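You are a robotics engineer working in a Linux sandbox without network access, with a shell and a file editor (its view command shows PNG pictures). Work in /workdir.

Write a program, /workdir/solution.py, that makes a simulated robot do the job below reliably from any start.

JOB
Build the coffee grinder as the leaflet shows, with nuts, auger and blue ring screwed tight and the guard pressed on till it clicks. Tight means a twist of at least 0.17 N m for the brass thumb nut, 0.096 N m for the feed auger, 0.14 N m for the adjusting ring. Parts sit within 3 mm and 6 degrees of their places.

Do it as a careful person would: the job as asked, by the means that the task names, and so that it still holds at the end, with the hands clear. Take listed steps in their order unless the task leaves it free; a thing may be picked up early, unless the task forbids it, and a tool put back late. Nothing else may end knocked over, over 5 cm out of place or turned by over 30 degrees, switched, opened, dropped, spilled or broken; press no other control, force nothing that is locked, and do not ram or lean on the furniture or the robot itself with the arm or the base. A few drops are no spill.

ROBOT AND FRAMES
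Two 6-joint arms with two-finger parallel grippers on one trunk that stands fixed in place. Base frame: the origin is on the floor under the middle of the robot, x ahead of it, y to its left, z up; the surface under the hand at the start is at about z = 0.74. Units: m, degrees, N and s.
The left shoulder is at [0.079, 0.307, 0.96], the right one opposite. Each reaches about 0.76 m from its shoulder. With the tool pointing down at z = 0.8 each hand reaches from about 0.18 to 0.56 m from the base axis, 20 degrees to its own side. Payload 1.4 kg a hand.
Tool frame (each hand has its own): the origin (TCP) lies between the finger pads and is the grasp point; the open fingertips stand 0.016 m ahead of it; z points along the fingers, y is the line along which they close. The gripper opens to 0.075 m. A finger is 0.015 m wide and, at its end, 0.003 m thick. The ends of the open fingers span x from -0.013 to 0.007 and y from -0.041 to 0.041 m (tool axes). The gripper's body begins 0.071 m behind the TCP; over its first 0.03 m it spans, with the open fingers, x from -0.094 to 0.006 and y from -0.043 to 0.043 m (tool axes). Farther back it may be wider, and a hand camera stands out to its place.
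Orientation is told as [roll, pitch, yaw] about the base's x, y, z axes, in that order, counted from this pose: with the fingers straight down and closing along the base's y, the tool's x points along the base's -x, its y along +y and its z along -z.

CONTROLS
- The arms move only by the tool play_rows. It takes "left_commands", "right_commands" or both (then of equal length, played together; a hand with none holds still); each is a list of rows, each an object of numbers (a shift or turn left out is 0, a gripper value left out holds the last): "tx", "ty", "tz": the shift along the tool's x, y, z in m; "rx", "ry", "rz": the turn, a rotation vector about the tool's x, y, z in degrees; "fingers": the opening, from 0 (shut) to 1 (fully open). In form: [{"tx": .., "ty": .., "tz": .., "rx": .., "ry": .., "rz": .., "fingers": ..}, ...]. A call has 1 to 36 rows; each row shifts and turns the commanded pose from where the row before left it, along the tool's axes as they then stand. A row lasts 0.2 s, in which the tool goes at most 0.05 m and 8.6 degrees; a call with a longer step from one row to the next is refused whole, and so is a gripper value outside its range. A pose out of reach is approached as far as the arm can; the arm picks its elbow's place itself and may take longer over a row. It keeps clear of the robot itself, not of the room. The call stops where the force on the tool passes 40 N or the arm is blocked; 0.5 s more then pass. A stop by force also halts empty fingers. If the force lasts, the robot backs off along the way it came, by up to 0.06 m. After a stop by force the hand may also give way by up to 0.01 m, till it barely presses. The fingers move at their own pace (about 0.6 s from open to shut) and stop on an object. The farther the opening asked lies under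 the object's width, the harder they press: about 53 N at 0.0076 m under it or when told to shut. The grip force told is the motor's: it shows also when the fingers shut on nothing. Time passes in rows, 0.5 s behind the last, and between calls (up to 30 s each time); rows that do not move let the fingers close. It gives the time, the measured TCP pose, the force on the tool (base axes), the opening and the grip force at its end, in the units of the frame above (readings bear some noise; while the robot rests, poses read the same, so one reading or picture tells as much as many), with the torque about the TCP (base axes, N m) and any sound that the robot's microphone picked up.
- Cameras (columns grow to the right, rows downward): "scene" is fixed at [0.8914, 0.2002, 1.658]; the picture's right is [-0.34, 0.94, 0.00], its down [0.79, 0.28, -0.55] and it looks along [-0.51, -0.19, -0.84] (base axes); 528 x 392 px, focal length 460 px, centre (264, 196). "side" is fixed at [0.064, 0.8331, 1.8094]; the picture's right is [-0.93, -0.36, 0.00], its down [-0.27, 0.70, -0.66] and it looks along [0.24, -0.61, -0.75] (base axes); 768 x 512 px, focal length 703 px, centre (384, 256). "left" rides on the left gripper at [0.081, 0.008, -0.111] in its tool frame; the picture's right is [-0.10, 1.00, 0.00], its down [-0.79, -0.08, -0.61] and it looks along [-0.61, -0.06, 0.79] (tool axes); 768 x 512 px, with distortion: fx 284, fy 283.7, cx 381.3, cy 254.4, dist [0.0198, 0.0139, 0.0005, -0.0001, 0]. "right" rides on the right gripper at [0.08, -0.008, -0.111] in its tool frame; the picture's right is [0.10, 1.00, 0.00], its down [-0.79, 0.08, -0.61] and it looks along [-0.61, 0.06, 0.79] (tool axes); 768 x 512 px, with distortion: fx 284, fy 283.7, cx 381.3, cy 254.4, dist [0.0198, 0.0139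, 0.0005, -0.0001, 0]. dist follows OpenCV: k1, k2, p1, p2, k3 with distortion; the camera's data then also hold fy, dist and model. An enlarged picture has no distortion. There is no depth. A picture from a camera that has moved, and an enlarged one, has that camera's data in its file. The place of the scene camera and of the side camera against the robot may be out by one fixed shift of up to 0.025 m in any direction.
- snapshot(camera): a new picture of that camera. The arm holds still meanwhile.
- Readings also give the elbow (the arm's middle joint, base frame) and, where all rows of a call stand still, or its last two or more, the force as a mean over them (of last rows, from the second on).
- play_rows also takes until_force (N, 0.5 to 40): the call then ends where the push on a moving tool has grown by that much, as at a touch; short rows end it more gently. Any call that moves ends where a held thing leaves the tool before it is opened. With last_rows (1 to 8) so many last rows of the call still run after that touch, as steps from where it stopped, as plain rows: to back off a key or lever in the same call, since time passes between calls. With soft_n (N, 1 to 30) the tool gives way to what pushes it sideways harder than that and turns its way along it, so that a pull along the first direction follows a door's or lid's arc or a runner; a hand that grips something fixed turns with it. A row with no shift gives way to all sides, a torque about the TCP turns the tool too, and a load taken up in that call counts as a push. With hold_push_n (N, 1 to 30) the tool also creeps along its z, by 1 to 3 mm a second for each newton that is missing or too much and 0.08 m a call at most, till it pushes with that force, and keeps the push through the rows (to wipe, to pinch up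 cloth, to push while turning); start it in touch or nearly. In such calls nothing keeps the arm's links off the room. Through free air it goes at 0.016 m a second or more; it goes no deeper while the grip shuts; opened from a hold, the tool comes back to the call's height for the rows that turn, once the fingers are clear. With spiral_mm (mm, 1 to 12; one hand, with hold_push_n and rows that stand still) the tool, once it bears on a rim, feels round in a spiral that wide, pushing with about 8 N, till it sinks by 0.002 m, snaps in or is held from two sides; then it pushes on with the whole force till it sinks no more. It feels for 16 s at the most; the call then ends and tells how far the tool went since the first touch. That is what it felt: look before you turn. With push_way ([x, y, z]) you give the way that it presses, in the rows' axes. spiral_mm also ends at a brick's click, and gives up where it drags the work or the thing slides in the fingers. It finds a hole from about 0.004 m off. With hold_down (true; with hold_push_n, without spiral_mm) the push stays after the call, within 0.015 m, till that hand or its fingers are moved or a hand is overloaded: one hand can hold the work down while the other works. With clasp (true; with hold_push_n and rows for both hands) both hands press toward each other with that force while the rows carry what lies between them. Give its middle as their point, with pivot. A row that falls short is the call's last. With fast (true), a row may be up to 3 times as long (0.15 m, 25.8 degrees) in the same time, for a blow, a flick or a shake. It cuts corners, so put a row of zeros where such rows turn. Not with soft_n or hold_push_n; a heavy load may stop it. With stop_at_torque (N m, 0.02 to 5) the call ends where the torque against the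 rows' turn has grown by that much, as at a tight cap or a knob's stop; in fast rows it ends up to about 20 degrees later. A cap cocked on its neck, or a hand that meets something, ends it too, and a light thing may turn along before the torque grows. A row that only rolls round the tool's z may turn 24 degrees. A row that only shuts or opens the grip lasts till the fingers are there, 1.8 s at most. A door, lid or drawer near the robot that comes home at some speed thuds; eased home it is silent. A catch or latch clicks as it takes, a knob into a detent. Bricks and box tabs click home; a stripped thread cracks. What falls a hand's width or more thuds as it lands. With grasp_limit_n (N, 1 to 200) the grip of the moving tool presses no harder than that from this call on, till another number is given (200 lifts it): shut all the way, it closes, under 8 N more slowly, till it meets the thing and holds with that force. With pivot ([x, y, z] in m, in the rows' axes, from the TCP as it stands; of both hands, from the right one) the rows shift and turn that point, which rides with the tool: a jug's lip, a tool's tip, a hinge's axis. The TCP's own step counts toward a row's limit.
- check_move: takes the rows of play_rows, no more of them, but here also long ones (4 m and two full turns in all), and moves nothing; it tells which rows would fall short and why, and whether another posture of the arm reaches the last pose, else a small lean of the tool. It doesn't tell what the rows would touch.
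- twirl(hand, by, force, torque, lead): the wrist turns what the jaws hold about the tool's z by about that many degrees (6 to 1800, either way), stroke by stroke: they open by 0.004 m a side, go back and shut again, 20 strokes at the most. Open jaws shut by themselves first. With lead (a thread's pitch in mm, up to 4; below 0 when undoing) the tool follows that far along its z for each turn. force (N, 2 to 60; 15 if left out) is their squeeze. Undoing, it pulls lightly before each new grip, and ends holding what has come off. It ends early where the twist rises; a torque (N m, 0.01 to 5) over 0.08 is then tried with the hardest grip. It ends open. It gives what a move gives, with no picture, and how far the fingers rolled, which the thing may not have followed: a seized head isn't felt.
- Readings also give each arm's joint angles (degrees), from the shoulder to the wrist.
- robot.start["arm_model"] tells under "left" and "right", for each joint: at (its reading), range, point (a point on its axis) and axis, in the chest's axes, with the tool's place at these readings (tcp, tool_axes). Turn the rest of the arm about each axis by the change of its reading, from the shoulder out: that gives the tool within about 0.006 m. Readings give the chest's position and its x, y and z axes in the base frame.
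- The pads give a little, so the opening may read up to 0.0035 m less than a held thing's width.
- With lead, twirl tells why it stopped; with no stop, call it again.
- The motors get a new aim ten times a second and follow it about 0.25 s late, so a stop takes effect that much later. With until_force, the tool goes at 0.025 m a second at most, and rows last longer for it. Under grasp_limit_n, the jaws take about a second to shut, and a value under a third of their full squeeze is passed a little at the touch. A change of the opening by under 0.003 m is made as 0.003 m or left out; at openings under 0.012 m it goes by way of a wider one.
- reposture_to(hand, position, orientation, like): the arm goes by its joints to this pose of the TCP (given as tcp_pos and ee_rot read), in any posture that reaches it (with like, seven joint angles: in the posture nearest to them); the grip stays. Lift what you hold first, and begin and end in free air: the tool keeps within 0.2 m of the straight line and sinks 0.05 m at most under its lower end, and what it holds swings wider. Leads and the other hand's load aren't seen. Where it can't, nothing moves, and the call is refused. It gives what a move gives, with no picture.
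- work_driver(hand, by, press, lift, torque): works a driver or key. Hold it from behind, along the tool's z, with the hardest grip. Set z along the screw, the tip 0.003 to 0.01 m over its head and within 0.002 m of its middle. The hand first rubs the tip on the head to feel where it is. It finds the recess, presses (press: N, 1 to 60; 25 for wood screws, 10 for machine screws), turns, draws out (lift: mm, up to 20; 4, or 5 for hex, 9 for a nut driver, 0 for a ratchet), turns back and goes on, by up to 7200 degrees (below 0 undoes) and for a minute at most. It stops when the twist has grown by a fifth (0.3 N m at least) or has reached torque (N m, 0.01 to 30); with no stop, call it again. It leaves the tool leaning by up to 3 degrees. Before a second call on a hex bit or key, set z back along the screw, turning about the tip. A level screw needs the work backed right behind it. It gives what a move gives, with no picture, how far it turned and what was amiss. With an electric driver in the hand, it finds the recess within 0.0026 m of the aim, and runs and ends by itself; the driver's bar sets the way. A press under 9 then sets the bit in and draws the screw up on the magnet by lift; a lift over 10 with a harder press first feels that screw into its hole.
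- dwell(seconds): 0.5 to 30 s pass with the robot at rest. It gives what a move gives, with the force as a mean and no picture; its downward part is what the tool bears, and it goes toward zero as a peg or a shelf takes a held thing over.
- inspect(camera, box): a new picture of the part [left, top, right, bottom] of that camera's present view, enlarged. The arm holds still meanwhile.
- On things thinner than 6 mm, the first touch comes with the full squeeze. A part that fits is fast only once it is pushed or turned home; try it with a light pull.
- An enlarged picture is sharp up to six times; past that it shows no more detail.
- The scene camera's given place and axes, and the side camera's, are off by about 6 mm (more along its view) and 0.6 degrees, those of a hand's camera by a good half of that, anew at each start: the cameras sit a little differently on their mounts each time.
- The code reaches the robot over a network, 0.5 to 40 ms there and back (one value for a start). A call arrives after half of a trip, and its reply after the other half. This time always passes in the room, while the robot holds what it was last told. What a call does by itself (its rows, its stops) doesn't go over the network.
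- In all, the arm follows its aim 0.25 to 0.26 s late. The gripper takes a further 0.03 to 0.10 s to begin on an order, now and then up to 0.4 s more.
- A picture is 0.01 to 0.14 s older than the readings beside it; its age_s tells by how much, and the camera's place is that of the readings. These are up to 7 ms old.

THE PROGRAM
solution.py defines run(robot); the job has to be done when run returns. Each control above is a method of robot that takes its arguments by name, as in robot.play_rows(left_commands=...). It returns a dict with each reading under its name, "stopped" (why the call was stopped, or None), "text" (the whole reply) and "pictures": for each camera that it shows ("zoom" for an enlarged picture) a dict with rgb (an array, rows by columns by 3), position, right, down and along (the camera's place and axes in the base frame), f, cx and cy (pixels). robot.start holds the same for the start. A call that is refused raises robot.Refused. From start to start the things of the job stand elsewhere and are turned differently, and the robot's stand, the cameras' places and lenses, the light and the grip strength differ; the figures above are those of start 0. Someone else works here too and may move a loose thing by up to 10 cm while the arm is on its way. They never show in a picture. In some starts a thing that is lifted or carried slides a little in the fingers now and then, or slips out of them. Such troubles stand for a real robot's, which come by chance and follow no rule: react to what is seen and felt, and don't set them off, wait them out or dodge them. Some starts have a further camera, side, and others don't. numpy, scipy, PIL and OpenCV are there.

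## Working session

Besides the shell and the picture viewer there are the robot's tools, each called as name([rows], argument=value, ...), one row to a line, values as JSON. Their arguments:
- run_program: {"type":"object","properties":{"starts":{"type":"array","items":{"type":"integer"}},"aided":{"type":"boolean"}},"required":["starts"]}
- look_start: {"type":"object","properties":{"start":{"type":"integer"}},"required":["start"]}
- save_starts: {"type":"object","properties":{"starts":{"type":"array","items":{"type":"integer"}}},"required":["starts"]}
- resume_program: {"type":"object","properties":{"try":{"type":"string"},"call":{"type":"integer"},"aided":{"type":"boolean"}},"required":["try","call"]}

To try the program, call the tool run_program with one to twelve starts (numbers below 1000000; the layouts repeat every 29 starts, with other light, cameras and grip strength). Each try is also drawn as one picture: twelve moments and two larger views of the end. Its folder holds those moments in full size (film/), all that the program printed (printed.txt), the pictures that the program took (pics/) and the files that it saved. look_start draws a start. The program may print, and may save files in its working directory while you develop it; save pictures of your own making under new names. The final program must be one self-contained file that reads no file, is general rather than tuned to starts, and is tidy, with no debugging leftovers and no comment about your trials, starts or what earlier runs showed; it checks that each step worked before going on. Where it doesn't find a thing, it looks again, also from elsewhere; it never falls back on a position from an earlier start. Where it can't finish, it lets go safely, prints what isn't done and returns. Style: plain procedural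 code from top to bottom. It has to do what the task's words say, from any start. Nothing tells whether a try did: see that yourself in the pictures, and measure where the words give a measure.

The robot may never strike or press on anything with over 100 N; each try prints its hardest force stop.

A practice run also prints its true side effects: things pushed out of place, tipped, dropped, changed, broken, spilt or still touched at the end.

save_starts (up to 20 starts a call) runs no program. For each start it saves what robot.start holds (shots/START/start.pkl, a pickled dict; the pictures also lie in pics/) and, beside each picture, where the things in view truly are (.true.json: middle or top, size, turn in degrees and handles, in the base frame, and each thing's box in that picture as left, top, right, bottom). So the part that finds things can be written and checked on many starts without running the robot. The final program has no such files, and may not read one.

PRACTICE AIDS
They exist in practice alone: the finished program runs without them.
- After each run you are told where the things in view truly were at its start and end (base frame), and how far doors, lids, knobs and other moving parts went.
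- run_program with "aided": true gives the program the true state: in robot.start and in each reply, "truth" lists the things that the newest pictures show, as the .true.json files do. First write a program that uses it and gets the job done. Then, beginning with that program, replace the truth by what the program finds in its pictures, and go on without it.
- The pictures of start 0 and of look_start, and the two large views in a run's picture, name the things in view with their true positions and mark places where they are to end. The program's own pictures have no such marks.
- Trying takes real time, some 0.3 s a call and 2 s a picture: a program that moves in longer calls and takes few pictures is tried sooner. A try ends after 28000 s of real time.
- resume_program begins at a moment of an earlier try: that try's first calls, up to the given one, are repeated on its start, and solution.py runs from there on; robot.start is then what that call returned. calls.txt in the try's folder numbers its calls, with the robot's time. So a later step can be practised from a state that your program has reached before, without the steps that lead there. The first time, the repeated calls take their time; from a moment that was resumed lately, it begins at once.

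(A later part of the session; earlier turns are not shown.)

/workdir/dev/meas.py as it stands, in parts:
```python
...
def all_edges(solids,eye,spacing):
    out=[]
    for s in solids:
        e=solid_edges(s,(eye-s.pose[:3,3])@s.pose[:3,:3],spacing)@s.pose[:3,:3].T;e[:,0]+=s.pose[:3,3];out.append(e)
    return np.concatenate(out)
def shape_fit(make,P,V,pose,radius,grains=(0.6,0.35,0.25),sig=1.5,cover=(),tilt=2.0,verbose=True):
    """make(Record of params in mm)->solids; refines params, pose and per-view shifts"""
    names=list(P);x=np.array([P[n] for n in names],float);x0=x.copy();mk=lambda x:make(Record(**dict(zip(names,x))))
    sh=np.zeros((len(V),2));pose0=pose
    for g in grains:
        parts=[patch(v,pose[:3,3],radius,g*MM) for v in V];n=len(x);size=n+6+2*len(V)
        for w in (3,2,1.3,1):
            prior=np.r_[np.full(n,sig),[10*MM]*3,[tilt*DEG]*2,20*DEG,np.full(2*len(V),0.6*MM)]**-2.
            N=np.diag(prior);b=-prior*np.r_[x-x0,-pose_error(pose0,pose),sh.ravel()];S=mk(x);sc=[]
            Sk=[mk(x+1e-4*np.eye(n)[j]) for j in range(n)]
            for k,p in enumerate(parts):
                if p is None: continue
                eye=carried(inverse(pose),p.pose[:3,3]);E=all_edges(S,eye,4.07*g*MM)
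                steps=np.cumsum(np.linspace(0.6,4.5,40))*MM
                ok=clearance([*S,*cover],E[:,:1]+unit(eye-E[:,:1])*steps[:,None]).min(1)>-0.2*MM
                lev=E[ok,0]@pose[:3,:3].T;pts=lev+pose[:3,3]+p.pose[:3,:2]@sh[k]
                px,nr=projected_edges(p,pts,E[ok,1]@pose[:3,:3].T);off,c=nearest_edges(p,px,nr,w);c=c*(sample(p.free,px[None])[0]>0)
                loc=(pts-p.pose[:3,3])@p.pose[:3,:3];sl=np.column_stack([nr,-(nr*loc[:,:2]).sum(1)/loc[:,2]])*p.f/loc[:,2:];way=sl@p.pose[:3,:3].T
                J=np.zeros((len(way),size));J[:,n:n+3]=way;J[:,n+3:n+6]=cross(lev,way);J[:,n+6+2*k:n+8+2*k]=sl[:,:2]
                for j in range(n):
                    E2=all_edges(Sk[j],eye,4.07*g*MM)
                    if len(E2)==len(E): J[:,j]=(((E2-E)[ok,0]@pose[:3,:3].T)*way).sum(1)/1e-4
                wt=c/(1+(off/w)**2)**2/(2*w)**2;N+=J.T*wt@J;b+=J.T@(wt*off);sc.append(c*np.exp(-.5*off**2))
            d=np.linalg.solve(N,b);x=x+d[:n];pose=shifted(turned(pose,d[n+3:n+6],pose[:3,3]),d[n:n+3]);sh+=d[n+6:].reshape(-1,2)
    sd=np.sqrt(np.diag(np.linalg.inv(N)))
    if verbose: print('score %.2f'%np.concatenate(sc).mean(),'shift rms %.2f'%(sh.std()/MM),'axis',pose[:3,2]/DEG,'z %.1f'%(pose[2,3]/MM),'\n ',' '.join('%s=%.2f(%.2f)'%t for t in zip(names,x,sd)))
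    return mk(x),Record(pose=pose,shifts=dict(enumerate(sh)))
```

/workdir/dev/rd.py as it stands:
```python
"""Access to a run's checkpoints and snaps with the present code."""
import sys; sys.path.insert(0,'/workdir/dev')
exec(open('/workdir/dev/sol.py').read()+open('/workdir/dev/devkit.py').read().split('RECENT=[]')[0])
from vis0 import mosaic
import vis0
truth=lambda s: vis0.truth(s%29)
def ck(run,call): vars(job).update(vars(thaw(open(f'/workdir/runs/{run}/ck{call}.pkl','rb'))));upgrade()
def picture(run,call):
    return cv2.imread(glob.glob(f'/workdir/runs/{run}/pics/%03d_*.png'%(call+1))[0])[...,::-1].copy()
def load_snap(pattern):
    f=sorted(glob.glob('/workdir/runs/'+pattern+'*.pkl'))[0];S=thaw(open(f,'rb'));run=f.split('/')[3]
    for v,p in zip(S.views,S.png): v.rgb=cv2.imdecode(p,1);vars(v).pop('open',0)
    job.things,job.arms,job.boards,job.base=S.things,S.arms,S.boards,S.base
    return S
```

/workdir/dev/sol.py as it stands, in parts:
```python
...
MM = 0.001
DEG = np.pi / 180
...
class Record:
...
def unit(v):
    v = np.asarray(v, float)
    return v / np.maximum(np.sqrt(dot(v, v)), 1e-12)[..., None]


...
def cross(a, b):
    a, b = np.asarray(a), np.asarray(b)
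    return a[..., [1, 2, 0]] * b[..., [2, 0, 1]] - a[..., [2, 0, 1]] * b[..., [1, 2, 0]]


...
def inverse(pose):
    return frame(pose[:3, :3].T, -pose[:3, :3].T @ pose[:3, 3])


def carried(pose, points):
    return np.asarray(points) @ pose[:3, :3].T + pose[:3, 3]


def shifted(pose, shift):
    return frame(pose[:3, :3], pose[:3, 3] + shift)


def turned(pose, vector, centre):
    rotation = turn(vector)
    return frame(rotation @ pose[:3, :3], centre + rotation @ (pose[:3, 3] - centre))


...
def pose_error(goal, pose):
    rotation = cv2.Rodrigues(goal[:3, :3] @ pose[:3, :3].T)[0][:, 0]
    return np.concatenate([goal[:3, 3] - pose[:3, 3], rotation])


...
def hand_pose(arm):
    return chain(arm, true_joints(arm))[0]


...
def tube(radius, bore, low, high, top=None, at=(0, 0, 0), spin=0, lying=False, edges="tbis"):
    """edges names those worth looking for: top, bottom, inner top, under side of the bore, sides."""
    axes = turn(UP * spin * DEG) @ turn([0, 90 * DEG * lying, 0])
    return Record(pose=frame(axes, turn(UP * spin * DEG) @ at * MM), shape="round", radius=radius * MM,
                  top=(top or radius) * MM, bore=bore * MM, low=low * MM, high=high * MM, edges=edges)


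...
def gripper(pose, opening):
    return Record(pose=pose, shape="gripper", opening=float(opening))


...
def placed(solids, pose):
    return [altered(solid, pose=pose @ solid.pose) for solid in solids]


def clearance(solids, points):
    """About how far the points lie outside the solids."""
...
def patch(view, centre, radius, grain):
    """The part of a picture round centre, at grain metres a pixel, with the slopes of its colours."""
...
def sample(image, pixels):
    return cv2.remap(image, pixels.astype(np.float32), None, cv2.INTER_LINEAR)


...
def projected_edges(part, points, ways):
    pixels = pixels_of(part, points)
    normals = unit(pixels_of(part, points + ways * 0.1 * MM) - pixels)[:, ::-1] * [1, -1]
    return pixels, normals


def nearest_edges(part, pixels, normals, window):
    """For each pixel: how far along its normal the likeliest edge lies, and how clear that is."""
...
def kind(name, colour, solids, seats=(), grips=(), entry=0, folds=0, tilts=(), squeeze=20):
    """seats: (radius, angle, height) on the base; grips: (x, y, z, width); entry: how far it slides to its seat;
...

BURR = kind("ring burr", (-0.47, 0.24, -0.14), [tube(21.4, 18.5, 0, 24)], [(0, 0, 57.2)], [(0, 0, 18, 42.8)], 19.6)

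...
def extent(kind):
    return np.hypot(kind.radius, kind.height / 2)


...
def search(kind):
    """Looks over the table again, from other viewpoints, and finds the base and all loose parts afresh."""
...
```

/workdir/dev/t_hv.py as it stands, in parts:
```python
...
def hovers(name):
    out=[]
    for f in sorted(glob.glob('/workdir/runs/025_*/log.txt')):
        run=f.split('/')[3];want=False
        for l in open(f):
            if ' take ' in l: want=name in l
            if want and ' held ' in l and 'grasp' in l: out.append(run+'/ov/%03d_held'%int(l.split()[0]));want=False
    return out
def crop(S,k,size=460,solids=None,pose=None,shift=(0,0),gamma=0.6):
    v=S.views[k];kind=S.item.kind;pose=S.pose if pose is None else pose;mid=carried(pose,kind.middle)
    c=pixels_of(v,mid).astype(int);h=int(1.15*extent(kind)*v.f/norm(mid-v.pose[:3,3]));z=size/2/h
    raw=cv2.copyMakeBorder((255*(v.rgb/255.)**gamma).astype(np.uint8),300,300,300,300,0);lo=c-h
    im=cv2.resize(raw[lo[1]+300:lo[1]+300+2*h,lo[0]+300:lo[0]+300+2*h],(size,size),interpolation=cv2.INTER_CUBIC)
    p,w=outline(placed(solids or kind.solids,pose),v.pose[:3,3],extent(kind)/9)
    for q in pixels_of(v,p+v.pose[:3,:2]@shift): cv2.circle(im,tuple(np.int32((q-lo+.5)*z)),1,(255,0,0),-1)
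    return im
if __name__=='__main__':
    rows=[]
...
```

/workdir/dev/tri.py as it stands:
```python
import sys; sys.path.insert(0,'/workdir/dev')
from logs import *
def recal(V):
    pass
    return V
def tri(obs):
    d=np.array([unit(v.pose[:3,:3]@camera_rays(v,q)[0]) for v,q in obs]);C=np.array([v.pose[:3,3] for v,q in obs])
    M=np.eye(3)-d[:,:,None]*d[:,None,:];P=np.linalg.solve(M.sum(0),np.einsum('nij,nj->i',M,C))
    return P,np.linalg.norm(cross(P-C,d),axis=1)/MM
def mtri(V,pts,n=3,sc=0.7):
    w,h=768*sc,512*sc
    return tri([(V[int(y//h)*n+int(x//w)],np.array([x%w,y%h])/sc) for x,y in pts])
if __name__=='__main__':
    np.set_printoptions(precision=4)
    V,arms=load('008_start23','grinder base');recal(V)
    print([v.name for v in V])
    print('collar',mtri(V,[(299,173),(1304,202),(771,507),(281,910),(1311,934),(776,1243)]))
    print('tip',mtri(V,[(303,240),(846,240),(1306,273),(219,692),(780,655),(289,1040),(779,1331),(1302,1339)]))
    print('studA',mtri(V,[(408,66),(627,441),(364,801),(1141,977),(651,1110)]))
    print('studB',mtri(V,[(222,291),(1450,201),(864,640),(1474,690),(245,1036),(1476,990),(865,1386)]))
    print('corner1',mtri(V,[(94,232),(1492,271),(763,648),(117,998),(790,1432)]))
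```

View /workdir/pics/v.png

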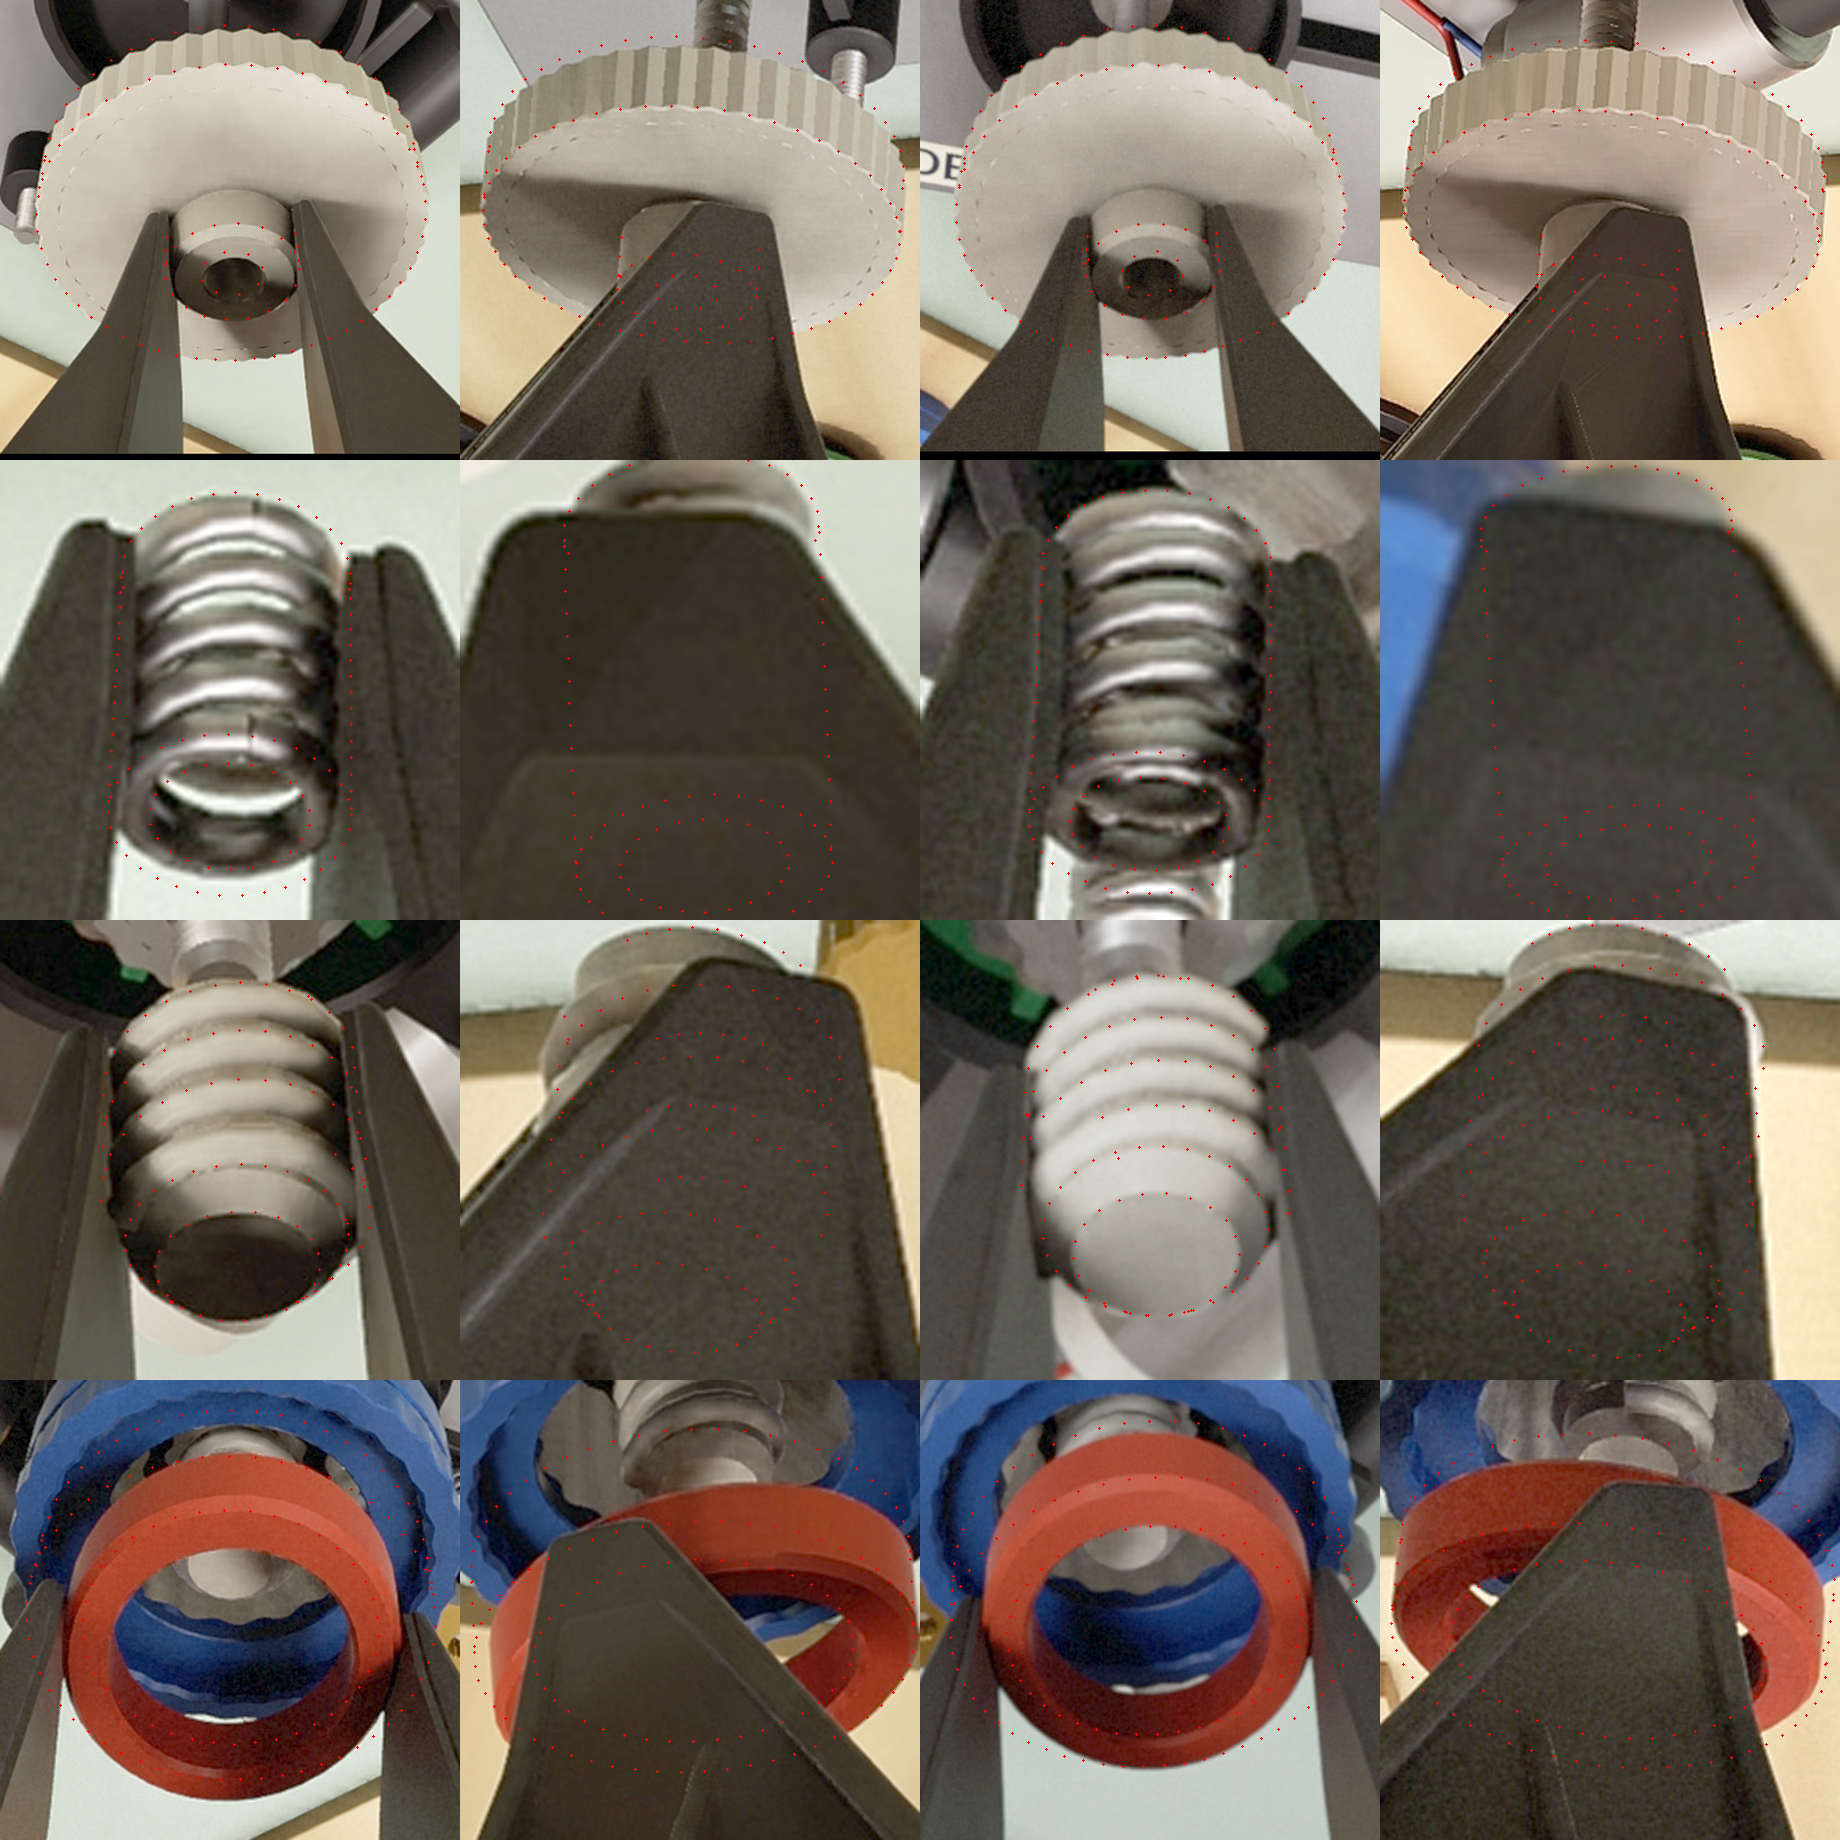

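```bash
cd /workdir/dev; cat > t_sh.py <<'E'
exec(open('t_hv.py').read().split("if __name__")[0]);exec(open('meas.py').read())
def studies(name):
    out=[]
    for f in sorted(glob.glob('/workdir/runs/025_*/log.txt')):
        for l in open(f):
            m=re.search(r'study (.*?) ([0-9.-]+) moved',l)
            if m and name in m.group(1) and float(m.group(2))>0.35: out.append(f.split('/')[3]+'/ov/%03d_study'%int(l.split()[0]))
    return out
def joint(name,make,P,n=7,sig=0.7,grains=(0.5,0.3,0.22),only=None):
    S=[load_snap(h) for h in hovers(name)[:n]+studies(name)[:n]] if only is None else [load_snap(h) for h in only]
    names=list(P);x=np.array([P[k] for k in names],float);x0=x.copy();mk=lambda x:make(Record(**dict(zip(names,x))));n=len(x);kind=S[0].item.kind
    for s in S:
        s.sh=np.zeros((2,2));s.p0=s.pose.copy();s.cover=[gripper(hand_pose(a),a.opening) for a in s.arms if a.held]
    for g in grains:
        for s in S: s.parts=[patch(v,carried(s.pose,kind.middle),extent(kind)*1.2,g*MM) for v in s.views]
        for w in (3,2,1.3,1):
            NN=np.eye(n)/sig**2;bb=-(x-x0)/sig**2;Sx=mk(x);Sk=[mk(x+1e-4*np.eye(n)[j]) for j in range(n)];keep=[];sc=[]
            for s in S:
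                pose=s.pose;size=n+10;prior=np.r_[np.zeros(n),np.r_[[5*MM]*3,[2*DEG]*2,5*DEG,np.full(4,0.3*MM)]**-2.]
                N=np.diag(prior);b=-prior*np.r_[x*0,-pose_error(s.p0,pose),s.sh.ravel()];cover=placed(s.cover,inverse(pose))
                for k,p in enumerate(s.parts):
                    if p is None: continue
                    eye=carried(inverse(pose),p.pose[:3,3]);E=all_edges(Sx,eye,4.07*g*MM);steps=np.cumsum(np.linspace(0.6,4.5,40))*MM
                    ok=clearance([*Sx,*cover],E[:,:1]+unit(eye-E[:,:1])*steps[:,None]).min(1)>-0.2*MM
                    if ok.sum()<3: continue
                    lev=E[ok,0]@pose[:3,:3].T;pts=lev+pose[:3,3]+p.pose[:3,:2]@s.sh[k]
                    px,nr=projected_edges(p,pts,E[ok,1]@pose[:3,:3].T);off,c=nearest_edges(p,px,nr,w);free=sample(p.free,px[None])[0]>0;c=c*free
                    loc=(pts-p.pose[:3,3])@p.pose[:3,:3];sl=np.column_stack([nr,-(nr*loc[:,:2]).sum(1)/loc[:,2]])*p.f/loc[:,2:];way=sl@p.pose[:3,:3].T
                    J=np.zeros((len(way),size));J[:,n:n+3]=way;J[:,n+3:n+6]=cross(lev,way);J[:,n+6+2*k:n+8+2*k]=sl[:,:2]
                    for j in range(n):
                        E2=all_edges(Sk[j],eye,4.07*g*MM)
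                        if len(E2)==len(E): J[:,j]=(((E2-E)[ok,0]@pose[:3,:3].T)*way).sum(1)/1e-4
                    wt=c/(1+(off/w)**2)**2/(2*w)**2;N+=J.T*wt@J;b+=J.T@(wt*off);sc.append((c*np.exp(-.5*off**2))[free])
                K=np.linalg.inv(N[n:,n:]);NN+=N[:n,:n]-N[:n,n:]@K@N[n:,:n];bb+=b[:n]-N[:n,n:]@K@b[n:];keep.append((K,N,b))
            d=np.linalg.solve(NN,bb);x=x+d
            for s,(K,N,b) in zip(S,keep):
                e=K@(b[n:]-N[n:,:n]@d);s.pose=shifted(turned(s.pose,e[3:6],s.pose[:3,3]),e[:3]);s.sh+=e[6:].reshape(2,2)
    print(name,len(S),'score %.2f'%np.concatenate(sc).mean(),' '.join('%s=%.2f(%.2f)'%t for t in zip(names,x,np.sqrt(np.diag(np.linalg.inv(NN))))),flush=True)
    return np.hstack([crop(s,k,solids=mk(x),shift=s.sh[k]) for s,k in ((S[0],0),(S[1],0),(S[-1],0),(S[-2],1))])
if __name__=='__main__':
  rows=[]
  rows.append(joint('ring burr',lambda p:[tube(p.r,p.b,0,p.h1,edges='tbs'),tube(p.r,p.b,p.h1,p.h,top=p.rt,edges='ti')],dict(r=21.3,b=17.8,h1=22.7,h=23.5,rt=20.5)))
  rows.append(joint('nut',lambda p:[tube(p.r,p.b,4,p.h1,edges='tbs'),tube(p.r,p.b,p.h1,p.h,top=p.rt,edges='ti'),tube(p.rc,3.3,0,4,edges='bsu')],dict(r=12.1,b=3.4,h1=14.2,h=15,rt=11.4,rc=7.3)))
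  rows.append(joint('gear',lambda p:[tube(p.r,0,0,p.t),tube(p.rh,p.b,p.t,p.h1,edges='ts'),tube(p.rh,p.b,p.h1,p.h,top=p.rt,edges='ti')],dict(r=30,t=10,rh=10,b=4.6,h1=18,h=19,rt=9)))
  rows.append(joint('cone',lambda p:[tube(p.r0,0,0,p.h1,edges='bs'),tube(p.r1,p.b,p.h1,p.h,top=p.rt,edges='tbis')],dict(r0=16.3,r1=16.9,h1=5.6,h=17.6,rt=10,b=4.5)))
  cv2.imwrite('/workdir/pics/v.png',np.vstack(rows)[...,::-1])
E
time python3 t_sh.py
```

```text
ring burr 10 score 0.62 r=21.07(0.02) b=17.88(0.03) h1=23.27(0.04) h=23.26(0.04) rt=21.05(0.02)Traceback (most recent call last):
  File "/workdir/dev/t_sh.py", line 42, in <module>
    rows.append(joint('ring burr',lambda p:[tube(p.r,p.b,0,p.h1,edges='tbs'),tube(p.r,p.b,p.h1,p.h,top=p.rt,edges='ti')],dict(r=21.3,b=17.8,h1=22.7,h=23.5,rt=20.5)))
                ~~~~~^^^^^^^^^^^^^^^^^^^^^^^^^^^^^^^^^^^^^^^^^^^^^^^^^^^^^^^^^^^^^^^^^^^^^^^^^^^^^^^^^^^^^^^^^^^^^^^^^^^^^^^^^^^^^^^^^^^^^^^^^^^^^^^^^^^^^^^^^^^^^^^
  File "/workdir/dev/t_sh.py", line 39, in joint
    return np.hstack([crop(s,k,solids=mk(x),shift=s.sh[k]) for s,k in ((S[0],0),(S[1],0),(S[-1],0),(S[-2],1))])
                      ~~~~^^^^^^^^^^^^^^^^^^^^^^^^^^^^^^^^
TypeError: crop() got an unexpected keyword argument 'solids'

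real	0m6.868s
user	0m6.767s
sys	0m0.264s
```

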